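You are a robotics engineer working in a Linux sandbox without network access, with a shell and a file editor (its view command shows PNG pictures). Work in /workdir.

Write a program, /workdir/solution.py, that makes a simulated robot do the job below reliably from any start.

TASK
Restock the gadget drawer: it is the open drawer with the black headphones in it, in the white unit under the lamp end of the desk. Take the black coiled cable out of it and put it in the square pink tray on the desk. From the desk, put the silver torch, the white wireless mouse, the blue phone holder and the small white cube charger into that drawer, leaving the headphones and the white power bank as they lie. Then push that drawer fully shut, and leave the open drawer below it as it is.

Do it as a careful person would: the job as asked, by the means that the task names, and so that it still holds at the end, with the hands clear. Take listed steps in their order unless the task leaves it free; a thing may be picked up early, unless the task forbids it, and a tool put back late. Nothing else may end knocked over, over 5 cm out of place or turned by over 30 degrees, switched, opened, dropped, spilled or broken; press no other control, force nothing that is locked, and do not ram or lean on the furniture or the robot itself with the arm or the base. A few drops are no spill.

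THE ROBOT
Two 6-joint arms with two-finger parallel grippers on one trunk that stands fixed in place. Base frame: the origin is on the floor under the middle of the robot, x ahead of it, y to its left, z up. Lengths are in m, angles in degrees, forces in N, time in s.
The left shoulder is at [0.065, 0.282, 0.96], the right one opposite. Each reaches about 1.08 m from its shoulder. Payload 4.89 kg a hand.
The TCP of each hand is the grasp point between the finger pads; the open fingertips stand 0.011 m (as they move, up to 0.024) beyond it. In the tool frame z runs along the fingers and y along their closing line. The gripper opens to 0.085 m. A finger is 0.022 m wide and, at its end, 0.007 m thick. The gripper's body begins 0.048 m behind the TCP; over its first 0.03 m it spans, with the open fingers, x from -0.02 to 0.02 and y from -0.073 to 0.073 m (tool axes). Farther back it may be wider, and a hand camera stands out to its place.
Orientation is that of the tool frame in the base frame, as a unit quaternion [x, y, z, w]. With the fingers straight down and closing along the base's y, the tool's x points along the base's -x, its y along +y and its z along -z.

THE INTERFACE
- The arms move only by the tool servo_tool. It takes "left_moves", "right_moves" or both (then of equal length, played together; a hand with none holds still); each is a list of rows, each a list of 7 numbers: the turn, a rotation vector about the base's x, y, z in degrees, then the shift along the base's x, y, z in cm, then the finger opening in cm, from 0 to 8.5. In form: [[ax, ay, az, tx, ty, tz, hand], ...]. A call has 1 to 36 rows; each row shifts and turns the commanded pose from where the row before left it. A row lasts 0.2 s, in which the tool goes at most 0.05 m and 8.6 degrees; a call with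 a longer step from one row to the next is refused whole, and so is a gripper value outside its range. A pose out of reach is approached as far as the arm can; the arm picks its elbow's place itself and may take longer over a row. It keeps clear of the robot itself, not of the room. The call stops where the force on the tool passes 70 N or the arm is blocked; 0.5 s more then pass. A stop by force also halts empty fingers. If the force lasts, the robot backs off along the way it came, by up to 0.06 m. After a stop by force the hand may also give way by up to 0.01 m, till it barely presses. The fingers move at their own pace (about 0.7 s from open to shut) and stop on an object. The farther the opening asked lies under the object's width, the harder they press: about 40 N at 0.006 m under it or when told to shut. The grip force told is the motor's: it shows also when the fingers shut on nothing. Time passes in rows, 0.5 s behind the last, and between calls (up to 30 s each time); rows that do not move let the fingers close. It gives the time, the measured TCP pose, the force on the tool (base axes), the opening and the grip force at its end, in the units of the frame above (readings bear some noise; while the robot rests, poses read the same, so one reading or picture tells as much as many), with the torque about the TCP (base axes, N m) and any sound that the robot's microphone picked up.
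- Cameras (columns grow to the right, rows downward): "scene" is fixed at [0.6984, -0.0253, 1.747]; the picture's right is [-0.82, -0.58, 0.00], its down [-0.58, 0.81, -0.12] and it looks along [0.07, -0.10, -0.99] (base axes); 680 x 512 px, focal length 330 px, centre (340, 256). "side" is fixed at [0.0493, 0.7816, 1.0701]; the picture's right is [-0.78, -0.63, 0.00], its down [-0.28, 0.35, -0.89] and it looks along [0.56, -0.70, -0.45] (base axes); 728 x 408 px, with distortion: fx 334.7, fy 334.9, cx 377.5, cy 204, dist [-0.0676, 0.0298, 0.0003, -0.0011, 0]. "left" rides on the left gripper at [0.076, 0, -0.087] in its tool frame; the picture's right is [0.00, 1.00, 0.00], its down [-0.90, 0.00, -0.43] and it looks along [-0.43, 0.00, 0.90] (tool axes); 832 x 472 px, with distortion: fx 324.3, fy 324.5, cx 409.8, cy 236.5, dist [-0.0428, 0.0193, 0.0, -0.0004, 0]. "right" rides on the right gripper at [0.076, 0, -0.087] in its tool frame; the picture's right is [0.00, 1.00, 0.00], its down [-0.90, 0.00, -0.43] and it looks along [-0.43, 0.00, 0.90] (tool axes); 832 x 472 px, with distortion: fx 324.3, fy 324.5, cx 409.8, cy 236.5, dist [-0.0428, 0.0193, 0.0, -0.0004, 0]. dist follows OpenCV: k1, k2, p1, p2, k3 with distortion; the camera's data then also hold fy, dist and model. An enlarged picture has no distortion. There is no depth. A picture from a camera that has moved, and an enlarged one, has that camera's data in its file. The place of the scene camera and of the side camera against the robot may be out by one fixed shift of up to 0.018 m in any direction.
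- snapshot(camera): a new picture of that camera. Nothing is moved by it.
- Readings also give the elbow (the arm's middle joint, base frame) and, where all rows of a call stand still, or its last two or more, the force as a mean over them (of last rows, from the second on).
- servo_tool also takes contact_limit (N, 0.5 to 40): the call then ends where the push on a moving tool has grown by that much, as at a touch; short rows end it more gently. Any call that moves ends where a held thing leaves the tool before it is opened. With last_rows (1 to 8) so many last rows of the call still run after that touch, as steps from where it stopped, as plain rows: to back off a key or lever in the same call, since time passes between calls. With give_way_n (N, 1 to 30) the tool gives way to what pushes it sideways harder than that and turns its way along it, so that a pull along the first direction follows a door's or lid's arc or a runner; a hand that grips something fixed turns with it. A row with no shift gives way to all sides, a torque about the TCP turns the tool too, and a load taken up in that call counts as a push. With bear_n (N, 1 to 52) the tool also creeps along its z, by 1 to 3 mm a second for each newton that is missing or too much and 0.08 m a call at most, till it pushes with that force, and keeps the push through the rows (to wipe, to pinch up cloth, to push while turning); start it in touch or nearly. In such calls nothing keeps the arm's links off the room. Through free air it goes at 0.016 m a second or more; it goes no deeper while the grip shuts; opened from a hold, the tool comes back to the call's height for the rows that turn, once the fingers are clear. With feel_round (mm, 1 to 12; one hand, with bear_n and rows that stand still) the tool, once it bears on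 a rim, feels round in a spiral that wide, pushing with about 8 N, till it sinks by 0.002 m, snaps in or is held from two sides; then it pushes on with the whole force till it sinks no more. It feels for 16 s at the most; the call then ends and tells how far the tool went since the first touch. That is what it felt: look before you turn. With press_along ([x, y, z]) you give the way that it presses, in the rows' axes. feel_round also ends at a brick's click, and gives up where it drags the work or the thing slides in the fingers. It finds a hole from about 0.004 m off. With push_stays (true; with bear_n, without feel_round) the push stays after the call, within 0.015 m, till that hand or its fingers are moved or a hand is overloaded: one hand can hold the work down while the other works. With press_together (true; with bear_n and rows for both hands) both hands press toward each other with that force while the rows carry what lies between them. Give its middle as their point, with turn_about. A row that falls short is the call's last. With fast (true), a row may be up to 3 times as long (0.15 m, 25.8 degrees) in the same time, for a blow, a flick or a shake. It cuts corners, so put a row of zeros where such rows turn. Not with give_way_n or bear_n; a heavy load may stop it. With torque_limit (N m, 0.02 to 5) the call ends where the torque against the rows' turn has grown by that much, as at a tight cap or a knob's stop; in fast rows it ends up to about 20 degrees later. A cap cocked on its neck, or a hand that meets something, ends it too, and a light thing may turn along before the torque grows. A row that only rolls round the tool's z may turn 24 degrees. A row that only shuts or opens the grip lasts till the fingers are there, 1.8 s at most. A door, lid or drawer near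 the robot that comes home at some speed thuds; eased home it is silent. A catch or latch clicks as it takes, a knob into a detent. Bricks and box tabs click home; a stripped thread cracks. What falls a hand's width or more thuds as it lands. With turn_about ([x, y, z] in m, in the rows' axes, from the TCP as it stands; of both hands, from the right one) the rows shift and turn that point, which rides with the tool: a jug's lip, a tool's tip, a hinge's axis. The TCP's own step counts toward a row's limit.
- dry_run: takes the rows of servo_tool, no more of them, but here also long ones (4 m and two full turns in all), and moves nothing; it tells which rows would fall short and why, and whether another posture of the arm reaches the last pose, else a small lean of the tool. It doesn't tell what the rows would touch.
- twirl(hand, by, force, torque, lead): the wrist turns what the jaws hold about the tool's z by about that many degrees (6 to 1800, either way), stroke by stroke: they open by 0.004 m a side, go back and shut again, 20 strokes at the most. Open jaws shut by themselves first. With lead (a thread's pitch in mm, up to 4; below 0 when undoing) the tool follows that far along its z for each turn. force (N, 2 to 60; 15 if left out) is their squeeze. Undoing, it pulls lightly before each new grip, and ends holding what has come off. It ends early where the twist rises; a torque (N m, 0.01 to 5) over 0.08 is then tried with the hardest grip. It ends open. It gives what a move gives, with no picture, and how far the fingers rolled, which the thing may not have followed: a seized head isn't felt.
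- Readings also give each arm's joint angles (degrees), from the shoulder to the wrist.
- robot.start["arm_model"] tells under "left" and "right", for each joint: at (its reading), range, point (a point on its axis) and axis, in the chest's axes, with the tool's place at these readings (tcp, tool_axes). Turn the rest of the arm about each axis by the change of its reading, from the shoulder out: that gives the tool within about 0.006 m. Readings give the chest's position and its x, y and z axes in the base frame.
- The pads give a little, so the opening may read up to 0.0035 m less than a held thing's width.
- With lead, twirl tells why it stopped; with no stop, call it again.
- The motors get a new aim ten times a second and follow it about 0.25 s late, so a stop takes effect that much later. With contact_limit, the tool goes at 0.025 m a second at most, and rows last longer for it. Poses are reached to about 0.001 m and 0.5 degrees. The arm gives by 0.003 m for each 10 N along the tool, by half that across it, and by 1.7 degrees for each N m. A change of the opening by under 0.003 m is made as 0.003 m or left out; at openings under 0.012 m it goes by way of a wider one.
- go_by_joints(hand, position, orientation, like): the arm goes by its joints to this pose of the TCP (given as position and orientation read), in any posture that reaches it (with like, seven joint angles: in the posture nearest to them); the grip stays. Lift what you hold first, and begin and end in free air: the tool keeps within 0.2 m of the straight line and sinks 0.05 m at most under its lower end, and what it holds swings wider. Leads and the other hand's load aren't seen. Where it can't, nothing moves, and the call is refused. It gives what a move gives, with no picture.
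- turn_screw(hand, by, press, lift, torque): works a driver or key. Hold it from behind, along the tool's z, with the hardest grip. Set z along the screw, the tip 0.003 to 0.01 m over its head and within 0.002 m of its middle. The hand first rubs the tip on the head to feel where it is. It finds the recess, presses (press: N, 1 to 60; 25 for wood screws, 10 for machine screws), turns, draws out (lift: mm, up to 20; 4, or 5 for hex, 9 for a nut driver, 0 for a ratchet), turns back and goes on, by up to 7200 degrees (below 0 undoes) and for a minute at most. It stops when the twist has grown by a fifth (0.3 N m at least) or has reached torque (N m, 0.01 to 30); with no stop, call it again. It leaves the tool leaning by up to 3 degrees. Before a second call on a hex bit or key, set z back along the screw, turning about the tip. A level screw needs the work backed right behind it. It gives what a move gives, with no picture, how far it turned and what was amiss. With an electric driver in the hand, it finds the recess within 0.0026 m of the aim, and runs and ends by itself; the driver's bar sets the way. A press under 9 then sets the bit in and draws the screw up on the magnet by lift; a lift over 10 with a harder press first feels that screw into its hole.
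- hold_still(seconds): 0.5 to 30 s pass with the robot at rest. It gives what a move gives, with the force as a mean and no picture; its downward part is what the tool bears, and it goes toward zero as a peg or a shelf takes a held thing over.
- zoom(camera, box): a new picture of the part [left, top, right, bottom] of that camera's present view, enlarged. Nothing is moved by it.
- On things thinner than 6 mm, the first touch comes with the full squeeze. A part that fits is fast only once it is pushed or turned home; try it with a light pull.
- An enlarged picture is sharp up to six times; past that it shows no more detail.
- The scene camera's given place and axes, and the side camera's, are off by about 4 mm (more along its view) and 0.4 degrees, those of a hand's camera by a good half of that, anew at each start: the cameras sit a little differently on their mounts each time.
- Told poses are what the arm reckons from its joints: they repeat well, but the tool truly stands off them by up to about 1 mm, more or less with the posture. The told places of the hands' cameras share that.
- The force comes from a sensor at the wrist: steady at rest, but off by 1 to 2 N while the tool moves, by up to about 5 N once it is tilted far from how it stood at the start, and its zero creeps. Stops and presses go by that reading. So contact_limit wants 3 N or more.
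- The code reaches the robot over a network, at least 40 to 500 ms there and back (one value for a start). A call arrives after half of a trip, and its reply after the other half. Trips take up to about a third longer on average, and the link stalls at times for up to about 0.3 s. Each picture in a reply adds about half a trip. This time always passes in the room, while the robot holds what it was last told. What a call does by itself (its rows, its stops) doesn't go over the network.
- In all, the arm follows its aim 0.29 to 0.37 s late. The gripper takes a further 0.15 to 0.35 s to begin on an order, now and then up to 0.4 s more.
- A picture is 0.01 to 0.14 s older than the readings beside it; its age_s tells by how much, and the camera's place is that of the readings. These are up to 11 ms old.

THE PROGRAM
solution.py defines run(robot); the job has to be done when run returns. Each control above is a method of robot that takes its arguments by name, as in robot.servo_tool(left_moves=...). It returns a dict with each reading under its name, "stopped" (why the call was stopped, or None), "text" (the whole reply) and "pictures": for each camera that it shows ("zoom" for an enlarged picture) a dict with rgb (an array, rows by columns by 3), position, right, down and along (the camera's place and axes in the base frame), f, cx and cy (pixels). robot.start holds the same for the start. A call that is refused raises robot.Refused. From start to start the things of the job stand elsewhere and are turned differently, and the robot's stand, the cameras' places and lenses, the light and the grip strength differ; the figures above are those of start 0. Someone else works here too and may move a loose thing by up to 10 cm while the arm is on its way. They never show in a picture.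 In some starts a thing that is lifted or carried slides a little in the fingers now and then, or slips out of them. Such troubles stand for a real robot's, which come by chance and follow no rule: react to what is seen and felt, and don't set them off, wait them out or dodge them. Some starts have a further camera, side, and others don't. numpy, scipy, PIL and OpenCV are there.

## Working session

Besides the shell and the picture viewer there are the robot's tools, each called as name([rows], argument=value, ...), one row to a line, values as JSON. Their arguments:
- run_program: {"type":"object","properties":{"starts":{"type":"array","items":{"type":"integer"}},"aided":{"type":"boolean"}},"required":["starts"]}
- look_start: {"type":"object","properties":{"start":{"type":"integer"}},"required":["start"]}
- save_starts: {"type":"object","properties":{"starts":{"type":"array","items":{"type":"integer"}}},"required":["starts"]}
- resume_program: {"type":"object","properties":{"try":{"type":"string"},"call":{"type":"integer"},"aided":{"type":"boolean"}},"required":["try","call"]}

Start 0 reads:
clock: 0.0
left_position: [0.7057, 0.3086, 0.9942]
left_orientation: [0.0, 1.0, 0.0, 0.0]
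left_force: [0.0, 0.0, 0.0]
left_wrist_torque: [0.0, 0.0, 0.0]
left_gripper_width: 0.0853
left_gripper_force: 0.1
left_joint angles: [-2.0, 23.1, 0.0, 83.9, 107.0, 90.0, -2.1]
left_elbow: [0.2271, 0.4189, 1.351]
right_position: [0.6053, -0.1468, 1.0221]
right_orientation: [0.0, 1.0, 0.0, 0.0]
right_force: [0.0, 0.0, 0.0]
right_wrist_torque: [0.0, 0.0, 0.0]
right_gripper_width: 0.0853
right_gripper_force: 0.1
right_joint angles: [13.9, 16.0, 0.0, 89.4, 105.4, 90.0, 13.9]
right_elbow: [0.1722, -0.3851, 1.368]
chest position: [-0.0002, 0.0, 0.96]
chest axes: [[1.0, -0.0002, 0.0], [0.0002, 1.0, 0.0], [0.0, 0.0, 1.0]]
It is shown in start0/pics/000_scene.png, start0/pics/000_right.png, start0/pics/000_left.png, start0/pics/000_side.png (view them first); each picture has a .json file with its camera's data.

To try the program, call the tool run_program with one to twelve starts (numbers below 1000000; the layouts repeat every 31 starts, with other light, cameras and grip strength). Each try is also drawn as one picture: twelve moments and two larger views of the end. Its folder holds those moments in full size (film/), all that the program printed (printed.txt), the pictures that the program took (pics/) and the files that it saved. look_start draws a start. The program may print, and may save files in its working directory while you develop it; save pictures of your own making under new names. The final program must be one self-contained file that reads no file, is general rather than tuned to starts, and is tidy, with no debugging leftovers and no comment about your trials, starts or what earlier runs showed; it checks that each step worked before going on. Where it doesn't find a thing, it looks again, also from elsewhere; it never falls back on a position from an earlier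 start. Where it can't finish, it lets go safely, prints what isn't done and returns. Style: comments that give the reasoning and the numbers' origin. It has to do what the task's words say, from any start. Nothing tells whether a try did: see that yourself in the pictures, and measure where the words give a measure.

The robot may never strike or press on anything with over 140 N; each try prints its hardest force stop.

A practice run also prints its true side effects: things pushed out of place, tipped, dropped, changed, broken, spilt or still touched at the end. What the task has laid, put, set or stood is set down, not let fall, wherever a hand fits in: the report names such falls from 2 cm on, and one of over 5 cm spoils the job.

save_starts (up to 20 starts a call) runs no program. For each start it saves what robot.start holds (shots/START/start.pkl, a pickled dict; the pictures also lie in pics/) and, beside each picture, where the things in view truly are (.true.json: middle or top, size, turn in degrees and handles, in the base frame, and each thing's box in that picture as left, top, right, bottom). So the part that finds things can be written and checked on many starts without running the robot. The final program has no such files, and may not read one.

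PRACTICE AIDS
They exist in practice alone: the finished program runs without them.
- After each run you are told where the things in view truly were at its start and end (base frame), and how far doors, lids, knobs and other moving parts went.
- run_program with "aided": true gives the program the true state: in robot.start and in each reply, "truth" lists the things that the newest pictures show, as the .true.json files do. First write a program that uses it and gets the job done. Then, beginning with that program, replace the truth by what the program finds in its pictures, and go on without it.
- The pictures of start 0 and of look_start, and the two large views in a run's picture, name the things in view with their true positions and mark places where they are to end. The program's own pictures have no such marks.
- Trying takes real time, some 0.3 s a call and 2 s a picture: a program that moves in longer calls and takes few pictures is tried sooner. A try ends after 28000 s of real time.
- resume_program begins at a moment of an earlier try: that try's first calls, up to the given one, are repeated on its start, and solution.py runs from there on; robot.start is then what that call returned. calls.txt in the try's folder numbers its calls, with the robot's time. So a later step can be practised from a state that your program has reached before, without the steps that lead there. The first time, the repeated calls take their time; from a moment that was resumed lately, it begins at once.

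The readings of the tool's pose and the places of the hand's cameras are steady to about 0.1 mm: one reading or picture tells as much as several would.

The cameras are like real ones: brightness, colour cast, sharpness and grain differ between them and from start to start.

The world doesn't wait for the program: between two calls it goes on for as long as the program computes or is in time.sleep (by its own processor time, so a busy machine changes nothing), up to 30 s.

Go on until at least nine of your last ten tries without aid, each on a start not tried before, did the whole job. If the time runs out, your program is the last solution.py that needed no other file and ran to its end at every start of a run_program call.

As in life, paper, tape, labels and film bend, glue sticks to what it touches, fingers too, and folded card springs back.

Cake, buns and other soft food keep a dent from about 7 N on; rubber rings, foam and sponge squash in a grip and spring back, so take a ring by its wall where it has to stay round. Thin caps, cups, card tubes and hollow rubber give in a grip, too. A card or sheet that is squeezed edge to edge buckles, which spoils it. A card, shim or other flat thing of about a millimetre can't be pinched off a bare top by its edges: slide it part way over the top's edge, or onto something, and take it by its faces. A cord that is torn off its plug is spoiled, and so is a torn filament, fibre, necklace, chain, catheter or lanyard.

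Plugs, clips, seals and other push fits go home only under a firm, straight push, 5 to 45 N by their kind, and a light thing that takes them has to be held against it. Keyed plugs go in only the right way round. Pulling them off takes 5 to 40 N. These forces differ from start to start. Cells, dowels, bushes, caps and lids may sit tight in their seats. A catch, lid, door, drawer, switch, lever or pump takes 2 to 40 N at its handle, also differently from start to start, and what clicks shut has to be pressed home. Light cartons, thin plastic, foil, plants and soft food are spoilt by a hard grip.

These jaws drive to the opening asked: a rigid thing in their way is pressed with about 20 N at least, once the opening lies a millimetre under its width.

```bash
cd /workdir && ls -laR . | head -50 && cat start0/pics/*.json; nproc; free -g; python3 -c "import cv2, scipy, numpy; print(cv2.__version__, scipy.__version__, numpy.__version__)"; python3 --version; pip list 2>/dev/null
```

```text
.:
total 16
drwxr-xr-x  4 agent agent 4096 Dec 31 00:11 .
drwxr-xr-x 22 root  root  4096 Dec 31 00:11 ..
drwxr-xr-x  2 agent agent 4096 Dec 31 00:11 pics
drwxr-xr-x  3 agent agent 4096 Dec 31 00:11 start0

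./pics:
total 8
drwxr-xr-x 2 agent agent 4096 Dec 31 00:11 .
drwxr-xr-x 4 agent agent 4096 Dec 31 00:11 ..

./start0:
total 12
drwxr-xr-x 3 agent agent 4096 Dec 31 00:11 .
drwxr-xr-x 4 agent agent 4096 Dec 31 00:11 ..
drwxr-xr-x 2 agent agent 4096 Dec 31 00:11 pics

./start0/pics:
total 2172
drwxr-xr-x 2 agent agent   4096 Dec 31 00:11 .
drwxr-xr-x 3 agent agent   4096 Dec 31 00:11 ..
-rw-r--r-- 1 agent agent    271 Jan  1  1970 000_left.json
-rw-r--r-- 1 agent agent 548847 Jan  1  1970 000_left.png
-rw-r--r-- 1 agent agent    273 Jan  1  1970 000_right.json
-rw-r--r-- 1 agent agent 550891 Jan  1  1970 000_right.png
-rw-r--r-- 1 agent agent    199 Jan  1  1970 000_scene.json
-rw-r--r-- 1 agent agent 643203 Jan  1  1970 000_scene.png
-rw-r--r-- 1 agent agent    278 Jan  1  1970 000_side.json
-rw-r--r-- 1 agent agent 447255 Jan  1  1970 000_side.png
{"position": [0.6299, 0.309, 1.0804], "right": [0.0008, 1.0, -0.0008], "down": [0.9027, -0.0004, 0.4303], "along": [0.4303, -0.001, -0.9027], "f": 324.3, "cx": 409.8, "cy": 236.5, "fy": 324.5, "dist": [-0.0428, 0.0193, 0.0, -0.0004, 0], "model": "radial", "age_s": 0.019}{"position": [0.5289, -0.1466, 1.1093], "right": [0.001, 1.0, -0.0004], "down": [0.9029, -0.0007, 0.4298], "along": [0.4298, -0.0007, -0.9029], "f": 324.3, "cx": 409.8, "cy": 236.5, "fy": 324.5, "dist": [-0.0428, 0.0193, 0.0, -0.0004, 0], "model": "radial", "age_s": 0.014}{"position": [0.6984, -0.0253, 1.747], "right": [-0.8152, -0.5792, 0.0], "down": [-0.5751, 0.8093, -0.1193], "along": [0.0691, -0.0972, -0.9929], "f": 330.0, "cx": 340.0, "cy": 256.0, "age_s": 0.098}{"position": [0.0493, 0.7816, 1.0701], "right": [-0.7799, -0.6259, 0.0], "down": [-0.2822, 0.3516, -0.8926], "along": [0.5587, -0.6961, -0.4509], "f": 334.7, "cx": 377.5, "cy": 204.0, "fy": 334.9, "dist":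 [-0.0676, 0.0298, 0.0003, -0.0011, 0], "model": "radial", "age_s": 0.078}2
               total        used        free      shared  buff/cache   available
Mem:               3           0           3           0           0           3
Swap:              0           0           0
4.12.0 1.16.1 2.3.5
Python 3.13.15
```

View /workdir/start0/pics/000_scene.png

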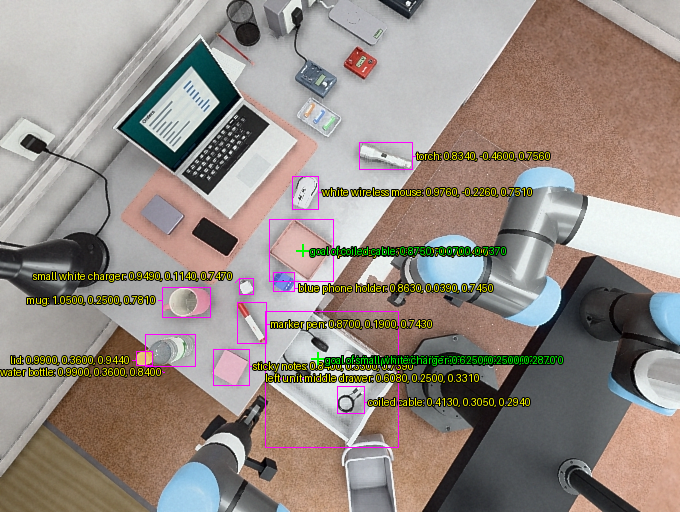

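View /workdir/start0/pics/000_right.png

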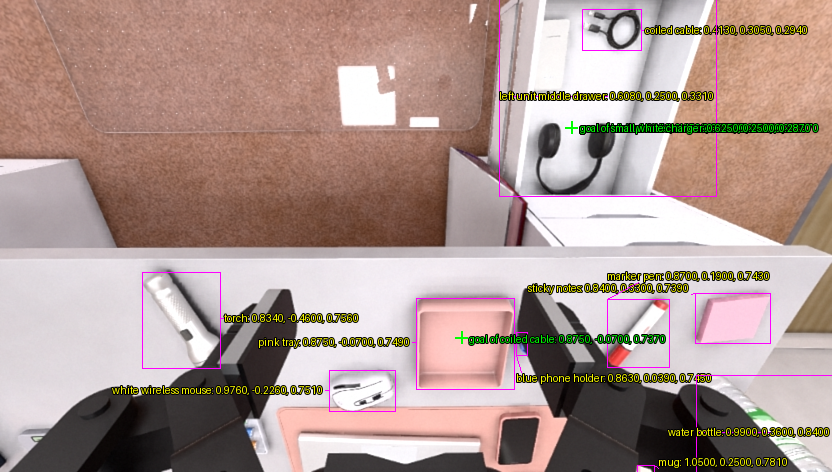

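View /workdir/start0/pics/000_left.png

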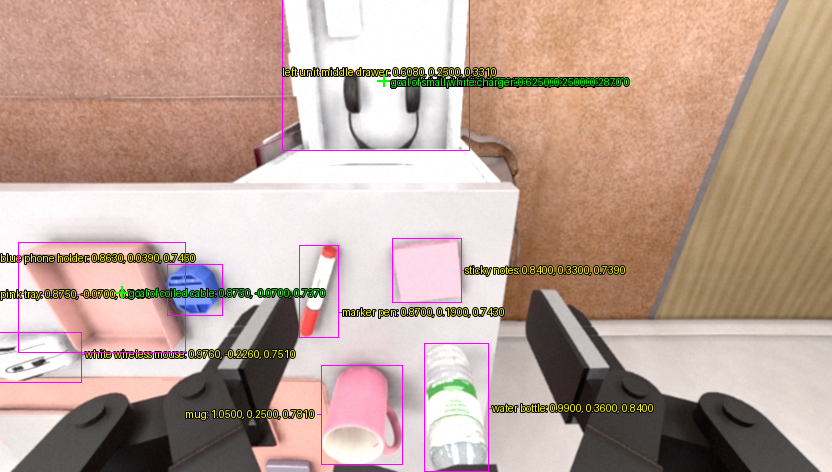

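View /workdir/start0/pics/000_side.png

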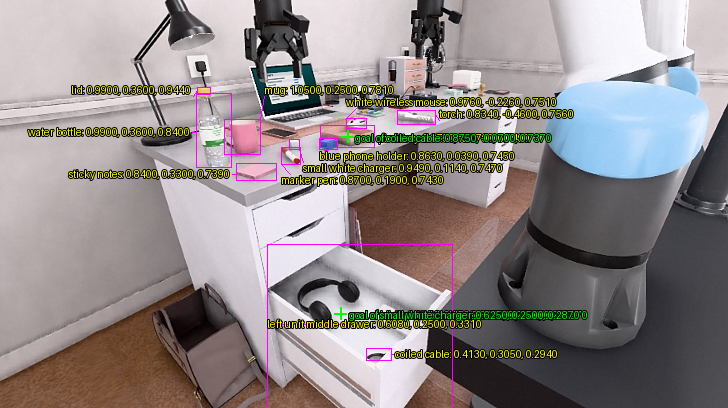

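save_starts(starts=[0,1,2,3,4,5,6,7,8,9,10,11,12,13,14,15,16,17,18,19])

```text
shots/0: start.pkl, pics/000_scene.true.json, pics/000_right.true.json, pics/000_left.true.json, pics/000_side.true.json
shots/1: start.pkl, pics/000_scene.true.json, pics/000_right.true.json, pics/000_left.true.json, pics/000_side.true.json
shots/2: start.pkl, pics/000_scene.true.json, pics/000_right.true.json, pics/000_left.true.json, pics/000_side.true.json
shots/3: start.pkl, pics/000_scene.true.json, pics/000_right.true.json, pics/000_left.true.json, pics/000_side.true.json
shots/4: start.pkl, pics/000_scene.true.json, pics/000_right.true.json, pics/000_left.true.json, pics/000_side.true.json
shots/5: start.pkl, pics/000_scene.true.json, pics/000_right.true.json, pics/000_left.true.json, pics/000_side.true.json
shots/6: start.pkl, pics/000_scene.true.json, pics/000_right.true.json, pics/000_left.true.json, pics/000_side.true.json
shots/7: start.pkl, pics/000_scene.true.json, pics/000_right.true.json, pics/000_left.true.json, pics/000_side.true.json
shots/8: start.pkl, pics/000_scene.true.json, pics/000_right.true.json, pics/000_left.true.json, pics/000_side.true.json
shots/9: start.pkl, pics/000_scene.true.json, pics/000_right.true.json, pics/000_left.true.json, pics/000_side.true.json
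shots/10: start.pkl, pics/000_scene.true.json, pics/000_right.true.json, pics/000_left.true.json, pics/000_side.true.json
shots/11: start.pkl, pics/000_scene.true.json, pics/000_right.true.json, pics/000_left.true.json, pics/000_side.true.json
shots/12: start.pkl, pics/000_scene.true.json, pics/000_right.true.json, pics/000_left.true.json, pics/000_side.true.json
shots/13: start.pkl, pics/000_scene.true.json, pics/000_right.true.json, pics/000_left.true.json, pics/000_side.true.json
shots/14: start.pkl, pics/000_scene.true.json, pics/000_right.true.json, pics/000_left.true.json, pics/000_side.true.json
shots/15: start.pkl, pics/000_scene.true.json, pics/000_right.true.json, pics/000_left.true.json, pics/000_side.true.json
shots/16: start.pkl, pics/000_scene.true.json, pics/000_right.true.json, pics/000_left.true.json, pics/000_side.true.json
shots/17: start.pkl, pics/000_scene.true.json, pics/000_right.true.json, pics/000_left.true.json, pics/000_side.true.json
shots/18: start.pkl, pics/000_scene.true.json, pics/000_right.true.json, pics/000_left.true.json, pics/000_side.true.json
shots/19: start.pkl, pics/000_scene.true.json, pics/000_right.true.json, pics/000_left.true.json, pics/000_side.true.json
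```

```bash
cd /workdir && ls -R shots/0; for c in scene right left side; do echo $c; cat shots/0/pics/000_$c.true.json; echo; done; python3 -c "
import pickle
d=pickle.load(open('shots/0/start.pkl','rb'))
for k,v in d.items():
    if k!='pictures': print(k,repr(v))
for k,v in d['pictures'].items():
    print(k,{a:(b if a!='rgb' else b.shape) for a,b in v.items()})
"
```

```text
shots/0:
pics
start.pkl

shots/0/pics:
000_left.json
000_left.png
000_left.true.json
000_right.json
000_right.png
000_right.true.json
000_scene.json
000_scene.png
000_scene.true.json
000_side.json
000_side.png
000_side.true.json
scene
{"time_s": 0.0, "things": [{"name": "coiled cable", "centre": [0.413, 0.305, 0.294], "size": [0.112, 0.069, 0.014], "yaw": -104.0, "tilt": 0, "foot_top_z": [0.287, 0.301], "box": [337, 386, 364, 413]}, {"name": "pink tray", "top": [0.875, -0.07, 0.737], "size": [0.122, 0.142], "yaw": -90.0}, {"name": "torch", "centre": [0.834, -0.46, 0.756], "size": [0.167, 0.044, 0.044], "yaw": 18.0, "tilt": 0, "foot_top_z": [0.734, 0.778], "handles": [[0.812, -0.468, 0.752]], "box": [359, 142, 412, 169]}, {"name": "inside of the left unit middle drawer", "top": [0.625, 0.25, 0.287], "size": [0.286, 0.53], "yaw": -90.0}, {"name": "white wireless mouse", "centre": [0.976, -0.226, 0.751], "size": [0.107, 0.063, 0.035], "yaw": 101.0, "tilt": 0, "foot_top_z": [0.734, 0.769], "box": [292, 176, 318, 209]}, {"name": "blue phone holder", "centre": [0.863, 0.039, 0.745], "size": [0.059, 0.046, 0.023], "yaw": 4.0, "tilt": 0, "foot_top_z": [0.734, 0.757], "box": [273, 272, 294, 291]}, {"name": "small white charger", "centre": [0.949, 0.114, 0.747], "size": [0.045, 0.028, 0.026], "yaw": 153.0, "tilt": 0, "foot_top_z": [0.734, 0.76], "box": [239, 278, 253, 294]}, {"name": "left unit middle drawer",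 "centre": [0.608, 0.25, 0.331], "handles": [[0.348, 0.25, 0.4]], "moves": "slides", "axis": [-1.0, 0.0, 0.0], "now": 0.41, "shut_open": [0.0, 0.42], "box": [265, 311, 398, 447]}, {"name": "sticky notes", "centre": [0.84, 0.33, 0.739], "size": [0.076, 0.076, 0.01], "yaw": -82.0, "tilt": 0, "foot_top_z": [0.734, 0.744], "box": [213, 349, 249, 385]}, {"name": "lid", "centre": [0.99, 0.36, 0.944], "size": [0.032, 0.032, 0.013], "yaw": -90.0, "tilt": 0, "foot_top_z": [0.937, 0.95], "box": [136, 351, 152, 365]}, {"name": "marker pen", "centre": [0.87, 0.19, 0.743], "size": [0.135, 0.02, 0.018], "yaw": -20.0, "tilt": 0, "foot_top_z": [0.734, 0.752], "box": [237, 302, 266, 343]}, {"name": "water bottle", "centre": [0.99, 0.36, 0.84], "size": [0.064, 0.064, 0.213], "yaw": -90.0, "tilt": 0, "foot_top_z": [0.734, 0.947], "box": [145, 334, 195, 366]}, {"name": "pink tray", "centre": [0.875, -0.07, 0.749], "size": [0.13, 0.15, 0.03], "yaw": -90.0, "tilt": 0, "foot_top_z": [0.734, 0.764], "box": [269, 219, 333, 281]}, {"name": "mug", "centre": [1.05, 0.25, 0.781], "size": [0.116, 0.078, 0.095], "yaw": 50.0, "tilt": 0, "foot_top_z": [0.734, 0.829], "handles": [[1.085, 0.291, 0.789]], "box": [162, 287, 210, 317]}]}
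right
{"time_s": 0.0, "things": [{"name": "coiled cable", "centre": [0.413, 0.305, 0.294], "size": [0.112, 0.069, 0.014], "yaw": -104.0, "tilt": 0, "foot_top_z": [0.287, 0.301], "box": [582, 9, 641, 50]}, {"name": "pink tray", "top": [0.875, -0.07, 0.737], "size": [0.122, 0.142], "yaw": -90.0}, {"name": "torch", "centre": [0.834, -0.46, 0.756], "size": [0.167, 0.044, 0.044], "yaw": 18.0, "tilt": 0, "foot_top_z": [0.734, 0.778], "handles": [[0.812, -0.468, 0.752]], "box": [142, 272, 220, 368]}, {"name": "inside of the left unit middle drawer", "top": [0.625, 0.25, 0.287], "size": [0.286, 0.53], "yaw": -90.0}, {"name": "white wireless mouse", "centre": [0.976, -0.226, 0.751], "size": [0.107, 0.063, 0.035], "yaw": 101.0, "tilt": 0, "foot_top_z": [0.734, 0.769], "box": [329, 370, 395, 411]}, {"name": "blue phone holder", "centre": [0.863, 0.039, 0.745], "size": [0.059, 0.046, 0.023], "yaw": 4.0, "tilt": 0, "foot_top_z": [0.734, 0.757], "box": [516, 332, 527, 355]}, {"name": "small white charger", "centre": [0.949, 0.114, 0.747], "size": [0.045, 0.028, 0.026], "yaw": 153.0, "tilt": 0, "foot_top_z": [0.734, 0.76]}, {"name": "left unit middle drawer", "centre": [0.608, 0.25, 0.331], "handles": [[0.348, 0.25, 0.4]], "moves": "slides", "axis": [-1.0, 0.0, 0.0], "now": 0.41, "shut_open": [0.0, 0.42], "box": [499, -5, 716, 196]}, {"name": "sticky notes", "centre": [0.84, 0.33, 0.739], "size": [0.076, 0.076, 0.01], "yaw": -82.0, "tilt": 0, "foot_top_z": [0.734, 0.744], "box": [695, 293, 770, 343]}, {"name": "lid", "centre": [0.99, 0.36, 0.944], "size": [0.032, 0.032, 0.013], "yaw": -90.0, "tilt": 0, "foot_top_z": [0.937, 0.95]}, {"name": "marker pen", "centre": [0.87, 0.19, 0.743], "size": [0.135, 0.02, 0.018], "yaw": -20.0, "tilt": 0, "foot_top_z": [0.734, 0.752], "box": [607, 299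, 669, 367]}, {"name": "water bottle", "centre": [0.99, 0.36, 0.84], "size": [0.064, 0.064, 0.213], "yaw": -90.0, "tilt": 0, "foot_top_z": [0.734, 0.947], "box": [696, 375, 844, 485]}, {"name": "pink tray", "centre": [0.875, -0.07, 0.749], "size": [0.13, 0.15, 0.03], "yaw": -90.0, "tilt": 0, "foot_top_z": [0.734, 0.764], "box": [416, 298, 514, 389]}, {"name": "mug", "centre": [1.05, 0.25, 0.781], "size": [0.116, 0.078, 0.095], "yaw": 50.0, "tilt": 0, "foot_top_z": [0.734, 0.829], "handles": [[1.085, 0.291, 0.789]], "box": [637, 465, 654, 477]}]}
left
{"time_s": 0.0, "things": [{"name": "coiled cable", "centre": [0.413, 0.305, 0.294], "size": [0.112, 0.069, 0.014], "yaw": -104.0, "tilt": 0, "foot_top_z": [0.287, 0.301]}, {"name": "pink tray", "top": [0.875, -0.07, 0.737], "size": [0.122, 0.142], "yaw": -90.0}, {"name": "torch", "centre": [0.834, -0.46, 0.756], "size": [0.167, 0.044, 0.044], "yaw": 18.0, "tilt": 0, "foot_top_z": [0.734, 0.778], "handles": [[0.812, -0.468, 0.752]]}, {"name": "inside of the left unit middle drawer", "top": [0.625, 0.25, 0.287], "size": [0.286, 0.53], "yaw": -90.0}, {"name": "white wireless mouse", "centre": [0.976, -0.226, 0.751], "size": [0.107, 0.063, 0.035], "yaw": 101.0, "tilt": 0, "foot_top_z": [0.734, 0.769], "box": [-17, 332, 81, 382]}, {"name": "blue phone holder", "centre": [0.863, 0.039, 0.745], "size": [0.059, 0.046, 0.023], "yaw": 4.0, "tilt": 0, "foot_top_z": [0.734, 0.757], "box": [167, 264, 222, 315]}, {"name": "small white charger", "centre": [0.949, 0.114, 0.747], "size": [0.045, 0.028, 0.026], "yaw": 153.0, "tilt": 0, "foot_top_z": [0.734, 0.76]}, {"name": "left unit middle drawer", "centre": [0.608, 0.25, 0.331], "handles": [[0.348, 0.25, 0.4]], "moves": "slides", "axis": [-1.0, 0.0, 0.0], "now": 0.41, "shut_open": [0.0, 0.42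], "box": [282, -6, 469, 150]}, {"name": "sticky notes", "centre": [0.84, 0.33, 0.739], "size": [0.076, 0.076, 0.01], "yaw": -82.0, "tilt": 0, "foot_top_z": [0.734, 0.744], "box": [392, 238, 461, 302]}, {"name": "lid", "centre": [0.99, 0.36, 0.944], "size": [0.032, 0.032, 0.013], "yaw": -90.0, "tilt": 0, "foot_top_z": [0.937, 0.95]}, {"name": "marker pen", "centre": [0.87, 0.19, 0.743], "size": [0.135, 0.02, 0.018], "yaw": -20.0, "tilt": 0, "foot_top_z": [0.734, 0.752], "box": [299, 245, 338, 337]}, {"name": "water bottle", "centre": [0.99, 0.36, 0.84], "size": [0.064, 0.064, 0.213], "yaw": -90.0, "tilt": 0, "foot_top_z": [0.734, 0.947], "box": [424, 343, 488, 471]}, {"name": "pink tray", "centre": [0.875, -0.07, 0.749], "size": [0.13, 0.15, 0.03], "yaw": -90.0, "tilt": 0, "foot_top_z": [0.734, 0.764], "box": [18, 242, 185, 352]}, {"name": "mug", "centre": [1.05, 0.25, 0.781], "size": [0.116, 0.078, 0.095], "yaw": 50.0, "tilt": 0, "foot_top_z": [0.734, 0.829], "handles": [[1.085, 0.291, 0.789]], "box": [321, 365, 402, 464]}]}
side
{"time_s": 0.0, "things": [{"name": "coiled cable", "centre": [0.413, 0.305, 0.294], "size": [0.112, 0.069, 0.014], "yaw": -104.0, "tilt": 0, "foot_top_z": [0.287, 0.301], "box": [366, 348, 391, 360]}, {"name": "pink tray", "top": [0.875, -0.07, 0.737], "size": [0.122, 0.142], "yaw": -90.0}, {"name": "torch", "centre": [0.834, -0.46, 0.756], "size": [0.167, 0.044, 0.044], "yaw": 18.0, "tilt": 0, "foot_top_z": [0.734, 0.778], "handles": [[0.812, -0.468, 0.752]], "box": [397, 110, 435, 124]}, {"name": "inside of the left unit middle drawer", "top": [0.625, 0.25, 0.287], "size": [0.286, 0.53], "yaw": -90.0}, {"name": "white wireless mouse", "centre": [0.976, -0.226, 0.751], "size": [0.107, 0.063, 0.035], "yaw": 101.0, "tilt": 0, "foot_top_z": [0.734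, 0.769], "box": [346, 118, 366, 128]}, {"name": "blue phone holder", "centre": [0.863, 0.039, 0.745], "size": [0.059, 0.046, 0.023], "yaw": 4.0, "tilt": 0, "foot_top_z": [0.734, 0.757], "box": [319, 138, 337, 149]}, {"name": "small white charger", "centre": [0.949, 0.114, 0.747], "size": [0.045, 0.028, 0.026], "yaw": 153.0, "tilt": 0, "foot_top_z": [0.734, 0.76], "box": [289, 139, 299, 149]}, {"name": "left unit middle drawer", "centre": [0.608, 0.25, 0.331], "handles": [[0.348, 0.25, 0.4]], "moves": "slides", "axis": [-1.0, 0.0, 0.0], "now": 0.41, "shut_open": [0.0, 0.42], "box": [267, 244, 452, 409]}, {"name": "sticky notes", "centre": [0.84, 0.33, 0.739], "size": [0.076, 0.076, 0.01], "yaw": -82.0, "tilt": 0, "foot_top_z": [0.734, 0.744], "box": [236, 163, 276, 180]}, {"name": "lid", "centre": [0.99, 0.36, 0.944], "size": [0.032, 0.032, 0.013], "yaw": -90.0, "tilt": 0, "foot_top_z": [0.937, 0.95], "box": [197, 87, 210, 94]}, {"name": "marker pen", "centre": [0.87, 0.19, 0.743], "size": [0.135, 0.02, 0.018], "yaw": -20.0, "tilt": 0, "foot_top_z": [0.734, 0.752], "box": [281, 147, 300, 164]}, {"name": "water bottle", "centre": [0.99, 0.36, 0.84], "size": [0.064, 0.064, 0.213], "yaw": -90.0, "tilt": 0, "foot_top_z": [0.734, 0.947], "box": [196, 93, 231, 167]}, {"name": "pink tray", "centre": [0.875, -0.07, 0.749], "size": [0.13, 0.15, 0.03], "yaw": -90.0, "tilt": 0, "foot_top_z": [0.734, 0.764], "box": [320, 125, 374, 147]}, {"name": "mug", "centre": [1.05, 0.25, 0.781], "size": [0.116, 0.078, 0.095], "yaw": 50.0, "tilt": 0, "foot_top_z": [0.734, 0.829], "handles": [[1.085, 0.291, 0.789]], "box": [224, 119, 260, 154]}]}
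stopped None
text 'clock: 0.0\nleft_position: [0.7057, 0.3086, 0.9942]\nleft_orientation: [0.0, 1.0, 0.0, 0.0]\nleft_force: [0.0, 0.0, 0.0]\nleft_wrist_torque: [0.0, 0.0, 0.0]\nleft_gripper_width: 0.0853\nleft_gripper_force: 0.1\nleft_joint angles: [-2.0, 23.1, 0.0, 83.9, 107.0, 90.0, -2.1]\nleft_elbow: [0.2271, 0.4189, 1.351]\nright_position: [0.6053, -0.1468, 1.0221]\nright_orientation: [0.0, 1.0, 0.0, 0.0]\nright_force: [0.0, 0.0, 0.0]\nright_wrist_torque: [0.0, 0.0, 0.0]\nright_gripper_width: 0.0853\nright_gripper_force: 0.1\nright_joint angles: [13.9, 16.0, 0.0, 89.4, 105.4, 90.0, 13.9]\nright_elbow: [0.1722, -0.3851, 1.368]\nchest position: [-0.0002, 0.0, 0.96]\nchest axes: [[1.0, -0.0002, 0.0], [0.0002, 1.0, 0.0], [0.0, 0.0, 1.0]]'
clock 0.0
left_position [0.7057, 0.3086, 0.9942]
left_orientation [0.0, 1.0, 0.0, 0.0]
left_force [0.0, 0.0, 0.0]
left_wrist_torque [0.0, 0.0, 0.0]
left_gripper_width 0.0853
left_gripper_force 0.1
left_joint angles [-2.0, 23.1, 0.0, 83.9, 107.0, 90.0, -2.1]
left_elbow [0.2271, 0.4189, 1.351]
right_position [0.6053, -0.1468, 1.0221]
right_orientation [0.0, 1.0, 0.0, 0.0]
right_force [0.0, 0.0, 0.0]
right_wrist_torque [0.0, 0.0, 0.0]
right_gripper_width 0.0853
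right_gripper_force 0.1
right_joint angles [13.9, 16.0, 0.0, 89.4, 105.4, 90.0, 13.9]
right_elbow [0.1722, -0.3851, 1.368]
chest position [-0.0002, 0.0, 0.96]
chest axes [[1.0, -0.0002, 0.0], [0.0002, 1.0, 0.0], [0.0, 0.0, 1.0]]
arm_model {'left': {'at': [-2.03, 23.11, 0.0, 83.88, 106.97, 89.99, -2.05], 'range': [[-170.0, 170.0], [-95.0, 112.0], [0.0, 0.0], [2.0, 164.0], [-66.0, 273.0], [-170.0, 170.0], [-175.0, 175.0]], 'point': [[0.06, 0.42, 0.0], [0.0649, 0.2821, 0.0], [0.0649, 0.2821, 0.0], [0.227, 0.4189, 0.3909], [0.6016, 0.4322, 0.2764], [0.6061, 0.3053, 0.2764], [0.706, 0.3088, 0.1763]], 'axis': [[0.0, 0.0, -1.0], [-0.0354, 0.9994, 0.0], [0.0, 0.0, 0.0], [-0.0354, 0.9994, 0.0], [0.0354, -0.9994, 0.0], [0.9994, 0.0354, -0.0003], [0.0003, 0.0002, 1.0]], 'slides': [False, False, False, False, False, False, False], 'tcp': [0.706, 0.3088, 0.0343], 'tool_axes': [[-1.0, 0.0003, 0.0003], [0.0003, 1.0, -0.0002], [-0.0003, -0.0002, -1.0]]}, 'right': {'at': [13.91, 16.03, 0.0, 89.39, 105.38, 89.96, 13.92], 'range': [[-170.0, 170.0], [-95.0, 112.0], [0.0, 0.0], [2.0, 164.0], [-66.0, 273.0], [-170.0, 170.0], [-175.0, 175.0]], 'point': [[0.06, -0.42, 0.0], [0.0268, -0.286, 0.0], [0.0268, -0.286, 0.0], [0.1722, -0.385, 0.4085], [0.5391, -0.2942, 0.3042], [0.5085, -0.1709, 0.3042], [0.6055, -0.1468, 0.2042]], 'axis': [[0.0, 0.0, 1.0], [-0.2403, 0.9707, 0.0], [0.0, 0.0, 0.0], [-0.2403, 0.9707, 0.0], [0.2403, -0.9707, 0.0], [-0.9707, -0.2403, 0.0007], [-0.0008, 0.0004, -1.0]], 'slides': [False, False, False, False, False, False, False], 'tcp': [0.6054, -0.1468, 0.0621], 'tool_axes': [[-1.0, 0.0003, 0.0008], [0.0003, 1.0, 0.0004], [-0.0008, 0.0004, -1.0]]}}
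scene {'position': array([ 0.6984, -0.0253,  1.747 ]), 'right': array([-0.8152, -0.5792,  0.    ]), 'down': array([-0.5751,  0.8093, -0.1193]), 'along': array([ 0.0691, -0.0972, -0.9929]), 'f': 330.0, 'cx': 340.0, 'cy': 256.0, 'age_s': 0.098, 'rgb': (512, 680, 3)}
right {'position': array([ 0.5289, -0.1466,  1.1093]), 'right': array([ 1.e-03,  1.e+00, -4.e-04]), 'down': array([ 9.029e-01, -7.000e-04,  4.298e-01]), 'along': array([ 4.298e-01, -7.000e-04, -9.029e-01]), 'f': 324.3, 'cx': 409.8, 'cy': 236.5, 'fy': 324.5, 'dist': array([-0.0428,  0.0193,  0.    , -0.0004,  0.    ]), 'model': 'radial', 'age_s': 0.014, 'rgb': (472, 832, 3)}
left {'position': array([0.6299, 0.309 , 1.0804]), 'right': array([ 8.e-04,  1.e+00, -8.e-04]), 'down': array([ 9.027e-01, -4.000e-04,  4.303e-01]), 'along': array([ 0.4303, -0.001 , -0.9027]), 'f': 324.3, 'cx': 409.8, 'cy': 236.5, 'fy': 324.5, 'dist': array([-0.0428,  0.0193,  0.    , -0.0004,  0.    ]), 'model': 'radial', 'age_s': 0.019, 'rgb': (472, 832, 3)}
side {'position': array([0.0493, 0.7816, 1.0701]), 'right': array([-0.7799, -0.6259,  0.    ]), 'down': array([-0.2822,  0.3516, -0.8926]), 'along': array([ 0.5587, -0.6961, -0.4509]), 'f': 334.7, 'cx': 377.5, 'cy': 204.0, 'fy': 334.9, 'dist': array([-0.0676,  0.0298,  0.0003, -0.0011,  0.    ]), 'model': 'radial', 'age_s': 0.078, 'rgb': (408, 728, 3)}
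```

save_starts(starts=[20,21,22,23,24,25,26,27,28,29,30])

```text
shots/20: start.pkl, pics/000_scene.true.json, pics/000_right.true.json, pics/000_left.true.json, pics/000_side.true.json
shots/21: start.pkl, pics/000_scene.true.json, pics/000_right.true.json, pics/000_left.true.json, pics/000_side.true.json
shots/22: start.pkl, pics/000_scene.true.json, pics/000_right.true.json, pics/000_left.true.json, pics/000_side.true.json
shots/23: start.pkl, pics/000_scene.true.json, pics/000_right.true.json, pics/000_left.true.json, pics/000_side.true.json
shots/24: start.pkl, pics/000_scene.true.json, pics/000_right.true.json, pics/000_left.true.json, pics/000_side.true.json
shots/25: start.pkl, pics/000_scene.true.json, pics/000_right.true.json, pics/000_left.true.json, pics/000_side.true.json
shots/26: start.pkl, pics/000_scene.true.json, pics/000_right.true.json, pics/000_left.true.json, pics/000_side.true.json
shots/27: start.pkl, pics/000_scene.true.json, pics/000_right.true.json, pics/000_left.true.json, pics/000_side.true.json
shots/28: start.pkl, pics/000_scene.true.json, pics/000_right.true.json, pics/000_left.true.json, pics/000_side.true.json
shots/29: start.pkl, pics/000_scene.true.json, pics/000_right.true.json, pics/000_left.true.json, pics/000_side.true.json
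shots/30: start.pkl, pics/000_scene.true.json, pics/000_right.true.json, pics/000_left.true.json, pics/000_side.true.json
```

```bash
cd /workdir && mkdir -p dev && cat > dev/summ.py <<'E'
import pickle, json, glob, sys
import numpy as np
def truth(s):
    T={}
    for f in sorted(glob.glob(f'/workdir/shots/{s}/pics/*.true.json')):
        for t in json.load(open(f))['things']:
            k=t['name']+('_top' if 'top' in t else '')
            T.setdefault(k,t)
    return T
if __name__=='__main__':
    for s in range(31):
        d=pickle.load(open(f'/workdir/shots/{s}/start.pkl','rb'))
        T=truth(s)
        print('==',s,list(d['pictures']), 'L',d['left_position'],d['left_orientation'],'R',d['right_position'],d['right_orientation'], 'chest',d['chest position'])
        p=d['pictures']['scene']
        print('   scene',p['position'],p['along'],p['rgb'].shape,p['f'],p.get('dist'), 'hand',d['pictures']['left']['rgb'].shape,d['pictures']['left']['f'],d['pictures']['left'].get('dist'))
        for k,t in T.items():
            print('    ',k,t.get('centre',t.get('top')),t.get('size'),t.get('yaw'),t.get('tilt'),t.get('now',''),t.get('axis',''))
E
python3 dev/summ.py | head -150
```

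```text
== 0 ['scene', 'right', 'left', 'side'] L [0.7057, 0.3086, 0.9942] [0.0, 1.0, 0.0, 0.0] R [0.6053, -0.1468, 1.0221] [0.0, 1.0, 0.0, 0.0] chest [-0.0002, 0.0, 0.96]
   scene [ 0.6984 -0.0253  1.747 ] [ 0.0691 -0.0972 -0.9929] (512, 680, 3) 330.0 None hand (472, 832, 3) 324.3 [-0.0428  0.0193  0.     -0.0004  0.    ]
     coiled cable [0.413, 0.305, 0.294] [0.112, 0.069, 0.014] -104.0 0  
     pink tray_top [0.875, -0.07, 0.737] [0.122, 0.142] -90.0 None  
     torch [0.834, -0.46, 0.756] [0.167, 0.044, 0.044] 18.0 0  
     inside of the left unit middle drawer_top [0.625, 0.25, 0.287] [0.286, 0.53] -90.0 None  
     white wireless mouse [0.976, -0.226, 0.751] [0.107, 0.063, 0.035] 101.0 0  
     blue phone holder [0.863, 0.039, 0.745] [0.059, 0.046, 0.023] 4.0 0  
     small white charger [0.949, 0.114, 0.747] [0.045, 0.028, 0.026] 153.0 0  
     left unit middle drawer [0.608, 0.25, 0.331] None None None 0.41 [-1.0, 0.0, 0.0]
     sticky notes [0.84, 0.33, 0.739] [0.076, 0.076, 0.01] -82.0 0  
     lid [0.99, 0.36, 0.944] [0.032, 0.032, 0.013] -90.0 0  
     marker pen [0.87, 0.19, 0.743] [0.135, 0.02, 0.018] -20.0 0  
     water bottle [0.99, 0.36, 0.84] [0.064, 0.064, 0.213] -90.0 0  
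     pink tray [0.875, -0.07, 0.749] [0.13, 0.15, 0.03] -90.0 0  
     mug [1.05, 0.25, 0.781] [0.116, 0.078, 0.095] 50.0 0  
== 1 ['scene', 'right', 'left', 'side'] L [0.5279, 0.1874, 1.0243] [0.001, 1.0, 0.0, -0.001] R [0.5818, -0.1939, 1.0633] [0.0, 1.0, 0.0, 0.0] chest [0.0001, 0.0001, 0.96]
   scene [0.612  0.3021 1.6375] [ 0.0702 -0.3944 -0.9163] (512, 680, 3) 405.1 None hand (472, 832, 3) 324.3 [-0.0428  0.0193  0.     -0.0004  0.    ]
     coiled cable [0.431, 0.217, 0.294] [0.112, 0.069, 0.014] -11.0 0  
     pink tray_top [0.875, -0.12, 0.737] [0.122, 0.142] -90.0 None  
     torch [0.797, -0.379, 0.756] [0.167, 0.044, 0.044] 150.0 0  
     inside of the left unit middle drawer_top [0.625, 0.2, 0.287] [0.286, 0.53] -90.0 None  
     white wireless mouse [0.791, -0.256, 0.751] [0.107, 0.063, 0.035] 174.0 0  
     blue phone holder [0.779, 0.037, 0.745] [0.059, 0.046, 0.023] -169.0 0  
     small white charger [0.764, -0.096, 0.747] [0.045, 0.028, 0.026] 179.0 0  
     left unit middle drawer [0.608, 0.2, 0.331] None None None 0.41 [-1.0, 0.0, 0.0]
     wireless mouse scroll wheel [0.764, -0.253, 0.756] None None None 0.0 [-0.11, -0.99, 0.0]
     sticky notes [0.84, 0.28, 0.739] [0.076, 0.076, 0.01] -82.0 0  
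     pink tray [0.875, -0.12, 0.749] [0.13, 0.15, 0.03] -90.0 0  
     marker pen [0.87, 0.14, 0.743] [0.135, 0.02, 0.018] -20.0 0  
== 2 ['scene', 'right', 'left', 'side'] L [0.5639, 0.3192, 0.9927] [0.001, 1.0, 0.0, 0.0] R [0.5386, -0.1546, 0.9966] [-0.002, 1.0, 0.0, 0.0] chest [0.0, 0.0001, 0.96]
   scene [-0.0464  0.7042  1.195 ] [ 0.5519 -0.6598 -0.51  ] (512, 680, 3) 471.5 None hand (472, 832, 3) 324.3 [-0.0428  0.0193  0.     -0.0004  0.    ]
     coiled cable [0.419, 0.314, 0.294] [0.112, 0.069, 0.014] -140.0 0  
     pink tray_top [0.775, -0.07, 0.737] [0.122, 0.142] -90.0 None  
     torch [0.718, -0.43, 0.756] [0.167, 0.044, 0.044] -156.0 0  
     inside of the left unit middle drawer_top [0.525, 0.25, 0.287] [0.286, 0.53] -90.0 None  
     white wireless mouse [0.715, -0.2, 0.751] [0.107, 0.063, 0.035] -90.0 0  
     blue phone holder [0.695, 0.041, 0.745] [0.059, 0.046, 0.023] -95.0 0  
     small white charger [0.898, -0.019, 0.747] [0.045, 0.028, 0.026] 24.0 0  
     left unit middle drawer [0.508, 0.25, 0.331] None None None 0.41 [-1.0, 0.0, 0.0]
     wireless mouse scroll wheel [0.715, -0.227, 0.756] None None None 0.0 [1.0, 0.0, 0.0]
     sticky notes [0.74, 0.33, 0.739] [0.076, 0.076, 0.01] -82.0 0  
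     lid [0.89, 0.36, 0.944] [0.032, 0.032, 0.013] -90.0 0  
     marker pen [0.77, 0.19, 0.743] [0.135, 0.02, 0.018] -20.0 0  
     pink tray [0.775, -0.07, 0.749] [0.13, 0.15, 0.03] -90.0 0  
     water bottle [0.89, 0.36, 0.84] [0.064, 0.064, 0.213] -90.0 0  
     mug [0.95, 0.25, 0.781] [0.116, 0.078, 0.095] 50.0 0  
== 3 ['scene', 'right', 'left', 'side'] L [0.4976, 0.3864, 1.037] [0.0, 1.0, 0.0, 0.0] R [0.5548, -0.0803, 0.9761] [0.0, 1.0, 0.0, 0.0] chest [0.0002, 0.0002, 0.9602]
   scene [0.7366 0.0655 1.7483] [-0.0844 -0.0301 -0.996 ] (512, 680, 3) 525.0 None hand (472, 832, 3) 324.3 [-0.0428  0.0193  0.     -0.0004  0.    ]
     coiled cable [0.48, 0.39, 0.294] [0.112, 0.069, 0.014] 152.0 0  
     pink tray_top [0.825, -0.02, 0.737] [0.122, 0.142] -90.0 None  
     torch [0.766, -0.235, 0.756] [0.167, 0.044, 0.044] 104.0 0  
     inside of the left unit middle drawer_top [0.575, 0.3, 0.287] [0.286, 0.53] -90.0 None  
     white wireless mouse [0.907, -0.341, 0.751] [0.107, 0.063, 0.035] -74.0 0  
     blue phone holder [0.733, 0.123, 0.745] [0.059, 0.046, 0.023] 131.0 0  
     small white charger [0.94, -0.046, 0.747] [0.045, 0.028, 0.026] 51.0 0  
     left unit middle drawer [0.558, 0.3, 0.331] None None None 0.41 [-1.0, 0.0, 0.0]
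     pink tray [0.825, -0.02, 0.749] [0.13, 0.15, 0.03] -90.0 0  
     sticky notes [0.79, 0.38, 0.739] [0.076, 0.076, 0.01] -82.0 0  
== 4 ['scene', 'right', 'left', 'side'] L [0.7078, 0.3247, 0.9865] [0.0, 1.0, 0.0, 0.0] R [0.6952, -0.2047, 0.9819] [0.001, 1.0, 0.0, 0.0] chest [-0.0001, -0.0002, 0.9601]
   scene [ 0.7458 -0.2705  1.7518] [ 0.0355  0.1375 -0.9899] (512, 680, 3) 450.7 None hand (472, 832, 3) 324.3 [-0.0428  0.0193  0.     -0.0004  0.    ]
     coiled cable [0.521, 0.337, 0.294] [0.112, 0.069, 0.014] -91.0 0  
     pink tray_top [0.875, -0.07, 0.737] [0.122, 0.142] -90.0 None  
     torch [0.899, -0.464, 0.756] [0.167, 0.044, 0.044] 129.0 0  
     inside of the left unit middle drawer_top [0.625, 0.25, 0.287] [0.286, 0.53] -90.0 None  
     white wireless mouse [0.793, -0.297, 0.751] [0.107, 0.063, 0.035] 75.0 0  
     blue phone holder [0.811, 0.105, 0.745] [0.059, 0.046, 0.023] -123.0 0  
     small white charger [0.947, 0.064, 0.747] [0.045, 0.028, 0.026] -171.0 0  
     left unit middle drawer [0.608, 0.25, 0.331] None None None 0.41 [-1.0, 0.0, 0.0]
     wireless mouse scroll wheel [0.8, -0.271, 0.756] None None None 0.0 [-0.97, 0.26, 0.0]
     sticky notes [0.84, 0.33, 0.739] [0.076, 0.076, 0.01] -82.0 0  
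     lid [0.99, 0.36, 0.944] [0.032, 0.032, 0.013] -90.0 0  
     marker pen [0.87, 0.19, 0.743] [0.135, 0.02, 0.018] -20.0 0  
     pink tray [0.875, -0.07, 0.749] [0.13, 0.15, 0.03] -90.0 0  
     water bottle [0.99, 0.36, 0.84] [0.064, 0.064, 0.213] -90.0 0  
     mug [1.05, 0.25, 0.781] [0.116, 0.078, 0.095] 50.0 0  
== 5 ['scene', 'right', 'left', 'side'] L [0.5594, 0.209, 0.9548] [0.0, 1.0, 0.0, 0.0] R [0.656, -0.283, 1.0216] [0.0, 1.0, 0.0, 0.0] chest [0.0, -0.0001, 0.96]
   scene [-0.0762 -1.0609  1.4781] [ 0.5532  0.6561 -0.5132] (512, 680, 3) 703.4 None hand (472, 832, 3) 324.3 [-0.0428  0.0193  0.     -0.0004  0.    ]
     coiled cable [0.418, 0.279, 0.294] [0.112, 0.069, 0.014] 5.0 0  
     pink tray_top [0.825, -0.12, 0.737] [0.122, 0.142] -90.0 None  
     torch [0.824, -0.438, 0.756] [0.167, 0.044, 0.044] -38.0 0  
     inside of the left unit middle drawer_top [0.575, 0.2, 0.287] [0.286, 0.53] -90.0 None  
     white wireless mouse [0.765, -0.25, 0.751] [0.107, 0.063, 0.035] -90.0 0  
     blue phone holder [0.742, -0.004, 0.745] [0.059, 0.046, 0.023] -151.0 0  
     small white charger [0.868, 0.003, 0.747] [0.045, 0.028, 0.026] 166.0 0  
     left unit middle drawer [0.558, 0.2, 0.331] None None None 0.41 [-1.0, 0.0, 0.0]
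     wireless mouse scroll wheel [0.765, -0.277, 0.756] None None None 0.0 [1.0, 0.0, 0.0]
     sticky notes [0.79, 0.28, 0.739] [0.076, 0.076, 0.01] -82.0 0  
     marker pen [0.82, 0.14, 0.743] [0.135, 0.02, 0.018] -20.0 0  
     pink tray [0.825, -0.12, 0.749] [0.13, 0.15, 0.03] -90.0 0  
     lid [0.94, 0.31, 0.944] [0.032, 0.032, 0.013] -90.0 0  
     water bottle [0.94, 0.31, 0.84] [0.064, 0.064, 0.213] -90.0 0  
== 6 ['scene', 'right', 'left', 'side'] L [0.6144, 0.4338, 0.9929] [0.0, 1.0, 0.0, 0.001] R [0.6141, -0.0815, 0.9892] [0.001, 1.0, 0.001, -0.001] chest [-0.0001, -0.0001, 0.9601]
   scene [ 0.0944 -0.6537  1.2107] [ 0.547   0.6941 -0.4681] (512, 680, 3) 566.9 None hand (472, 832, 3) 324.3 [-0.0428  0.0193  0.     -0.0004  0.    ]
     coiled cable [0.467, 0.357, 0.294] [0.112, 0.069, 0.014] 42.0 0  
     pink tray_top [0.825, -0.02, 0.737] [0.122, 0.142] -90.0 None  
     torch [0.934, -0.193, 0.756] [0.167, 0.044, 0.044] -96.0 0  
     inside of the left unit middle drawer_top [0.575, 0.3, 0.287] [0.286, 0.53] -90.0 None  
     white wireless mouse [0.765, -0.15, 0.751] [0.107, 0.063, 0.035] -90.0 0  
     blue phone holder [0.78, 0.141, 0.745] [0.059, 0.046, 0.023] 4.0 0  
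     small white charger [0.956, 0.095, 0.747] [0.045, 0.028, 0.026] -2.0 0  
     left unit middle drawer [0.558, 0.3, 0.331] None None None 0.41 [-1.0, 0.0, 0.0]
     wireless mouse scroll wheel [0.765, -0.177, 0.756] None None None 0.0 [1.0, 0.0, 0.0]
     sticky notes [0.79, 0.38, 0.739] [0.076, 0.076, 0.01] -82.0 0  
     lid [0.94, 0.41, 0.944] [0.032, 0.032, 0.013] -90.0 0  
     pink tray [0.825, -0.02, 0.749] [0.13, 0.15, 0.03] -90.0 0  
     water bottle [0.94, 0.41, 0.84] [0.064, 0.064, 0.213] -90.0 0  
     marker pen [0.82, 0.24, 0.743] [0.135, 0.02, 0.018] -20.0 0  
== 7 ['scene', 'right', 'left', 'side'] L [0.5051, 0.318, 1.0607] [0.0, 1.0, 0.0, 0.0] R [0.553, -0.2142, 0.9613] [0.0, 1.0, 0.001, 0.0] chest [-0.0, -0.0001, 0.9599]
   scene [0.077  0.1144 1.9737] [ 0.3942 -0.0995 -0.9136] (512, 680, 3) 557.4 None hand (472, 832, 3) 324.3 [-0.0428  0.0193  0.     -0.0004  0.    ]
     coiled cable [0.462, 0.308, 0.294] [0.112, 0.069, 0.014] -99.0 0  
     pink tray_top [0.875, -0.07, 0.737] [0.122, 0.142] -90.0 None  
     torch [0.878, -0.368, 0.756] [0.167, 0.044, 0.044] 140.0 0  
     inside of the left unit middle drawer_top [0.625, 0.25, 0.287] [0.286, 0.53] -90.0 None  
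     white wireless mouse [0.815, -0.2, 0.751] [0.107, 0.063, 0.035] -90.0 0  
     blue phone holder [0.863, 0.093, 0.745] [0.059, 0.046, 0.023] 109.0 0  
     small white charger [0.757, -0.024, 0.747] [0.045, 0.028, 0.026] -23.0 0  
     left unit middle drawer [0.608, 0.25, 0.331] None None None 0.41 [-1.0, 0.0, 0.0]
     wireless mouse scroll wheel [0.815, -0.227, 0.756] None None None 0.0 [1.0, 0.0, 0.0]
     pink tray [0.875, -0.07, 0.749] [0.13, 0.15, 0.03] -90.0 0  
== 8 ['scene', 'right', 'left', 'side'] L [0.6791, 0.4035, 0.9628] [0.001, 1.0, 0.0, 0.0] R [0.5697, -0.1673, 0.9553] [0.0, 1.0, 0.0, 0.0] chest [-0.0, 0.0, 0.9601]
   scene [ 0.0283 -0.1638  2.0172] [ 0.456   0.0629 -0.8878] (512, 680, 3) 703.4 None hand (472, 832, 3) 324.3 [-0.0428  0.0193  0.     -0.0004  0.    ]
     coiled cable [0.435, 0.343, 0.294] [0.112, 0.069, 0.014] -29.0 0  
     pink tray_top [0.825, -0.07, 0.737] [0.122, 0.142] -90.0 None  
     torch [0.757, -0.493, 0.756] [0.167, 0.044, 0.044] 151.0 0  
     inside of the left unit middle drawer_top [0.575, 0.25, 0.287] [0.286, 0.53] -90.0 None  
     white wireless mouse [0.881, -0.32, 0.751] [0.107, 0.063, 0.035] 144.0 0  
     blue phone holder [0.788, 0.054, 0.745] [0.059, 0.046, 0.023] 87.0 0  
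     small white charger [0.858, 0.12, 0.747] [0.045, 0.028, 0.026] 89.0 0  
     left unit middle drawer [0.558, 0.25, 0.331] None None None 0.41 [-1.0, 0.0, 0.0]
     sticky notes [0.79, 0.33, 0.739] [0.076, 0.076, 0.01] -82.0 0  
     lid [0.94, 0.36, 0.944] [0.032, 0.032, 0.013] -90.0 0  
     water bottle [0.94, 0.36, 0.84] [0.064, 0.064, 0.213] -90.0 0  
     marker pen [0.82, 0.19, 0.743] [0.135, 0.02, 0.018] -20.0 0  
     pink tray [0.825, -0.07, 0.749] [0.13, 0.15, 0.03] -90.0 0  
     wireless mouse scroll wheel [0.859, -0.304, 0.756] None None None 0.0 [-0.59, -0.81, 0.0]
     mug [1.0, 0.25, 0.781] [0.116, 0.078, 0.095] 50.0 0  
== 9 ['scene', 'right', 'left', 'side'] L [0.6359, 0.3082, 0.9605] [0.002, 1.0, -0.001, 0.0] R [0.6211, -0.2623, 0.9556] [0.0, 1.0, 0.0, 0.0] chest [0.0001, 0.0, 0.9599]
   scene [0.3778 0.2287 1.684 ] [ 0.3201 -0.2651 -0.9095] (512, 680, 3) 340.3 None hand (472, 832, 3) 324.3 [-0.0428  0.0193  0.     -0.0004  0.    ]
     coiled cable [0.491, 0.274, 0.294] [0.112, 0.069, 0.014] -108.0 0  
     pink tray_top [0.875, -0.12, 0.737] [0.122, 0.142] -90.0 None  
     torch [0.857, -0.478, 0.756] [0.167, 0.044, 0.044] -118.0 0  
     inside of the left unit middle drawer_top [0.625, 0.2, 0.287] [0.286, 0.53] -90.0 None  
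     white wireless mouse [0.899, -0.316, 0.751] [0.107, 0.063, 0.035] 34.0 0  
     blue phone holder [0.877, 0.06, 0.745] [0.059, 0.046, 0.023] -178.0 0  
     small white charger [0.995, -0.148, 0.747] [0.045, 0.028, 0.026] -105.0 0  
     left unit middle drawer [0.608, 0.2, 0.331] None None None 0.41 [-1.0, 0.0, 0.0]
     sticky notes [0.84, 0.28, 0.739] [0.076, 0.076, 0.01] -82.0 0  
     lid [0.99, 0.31, 0.944] [0.032, 0.032, 0.013] -90.0 0  
     pink tray [0.875, -0.12, 0.749] [0.13, 0.15, 0.03] -90.0 0  Traceback (most recent call last):
  File "/workdir/dev/summ.py", line 18, in <module>
    print('    ',k,t.get('centre',t.get('top')),t.get('size'),t.get('yaw'),t.get('tilt'),t.get('now',''),t.get('axis',''))
    ~~~~~^^^^^^^^^^^^^^^^^^^^^^^^^^^^^^^^^^^^^^^^^^^^^^^^^^^^^^^^^^^^^^^^^^^^^^^^^^^^^^^^^^^^^^^^^^^^^^^^^^^^^^^^^^^^^^^^^
BrokenPipeError: [Errno 32] Broken pipe
```

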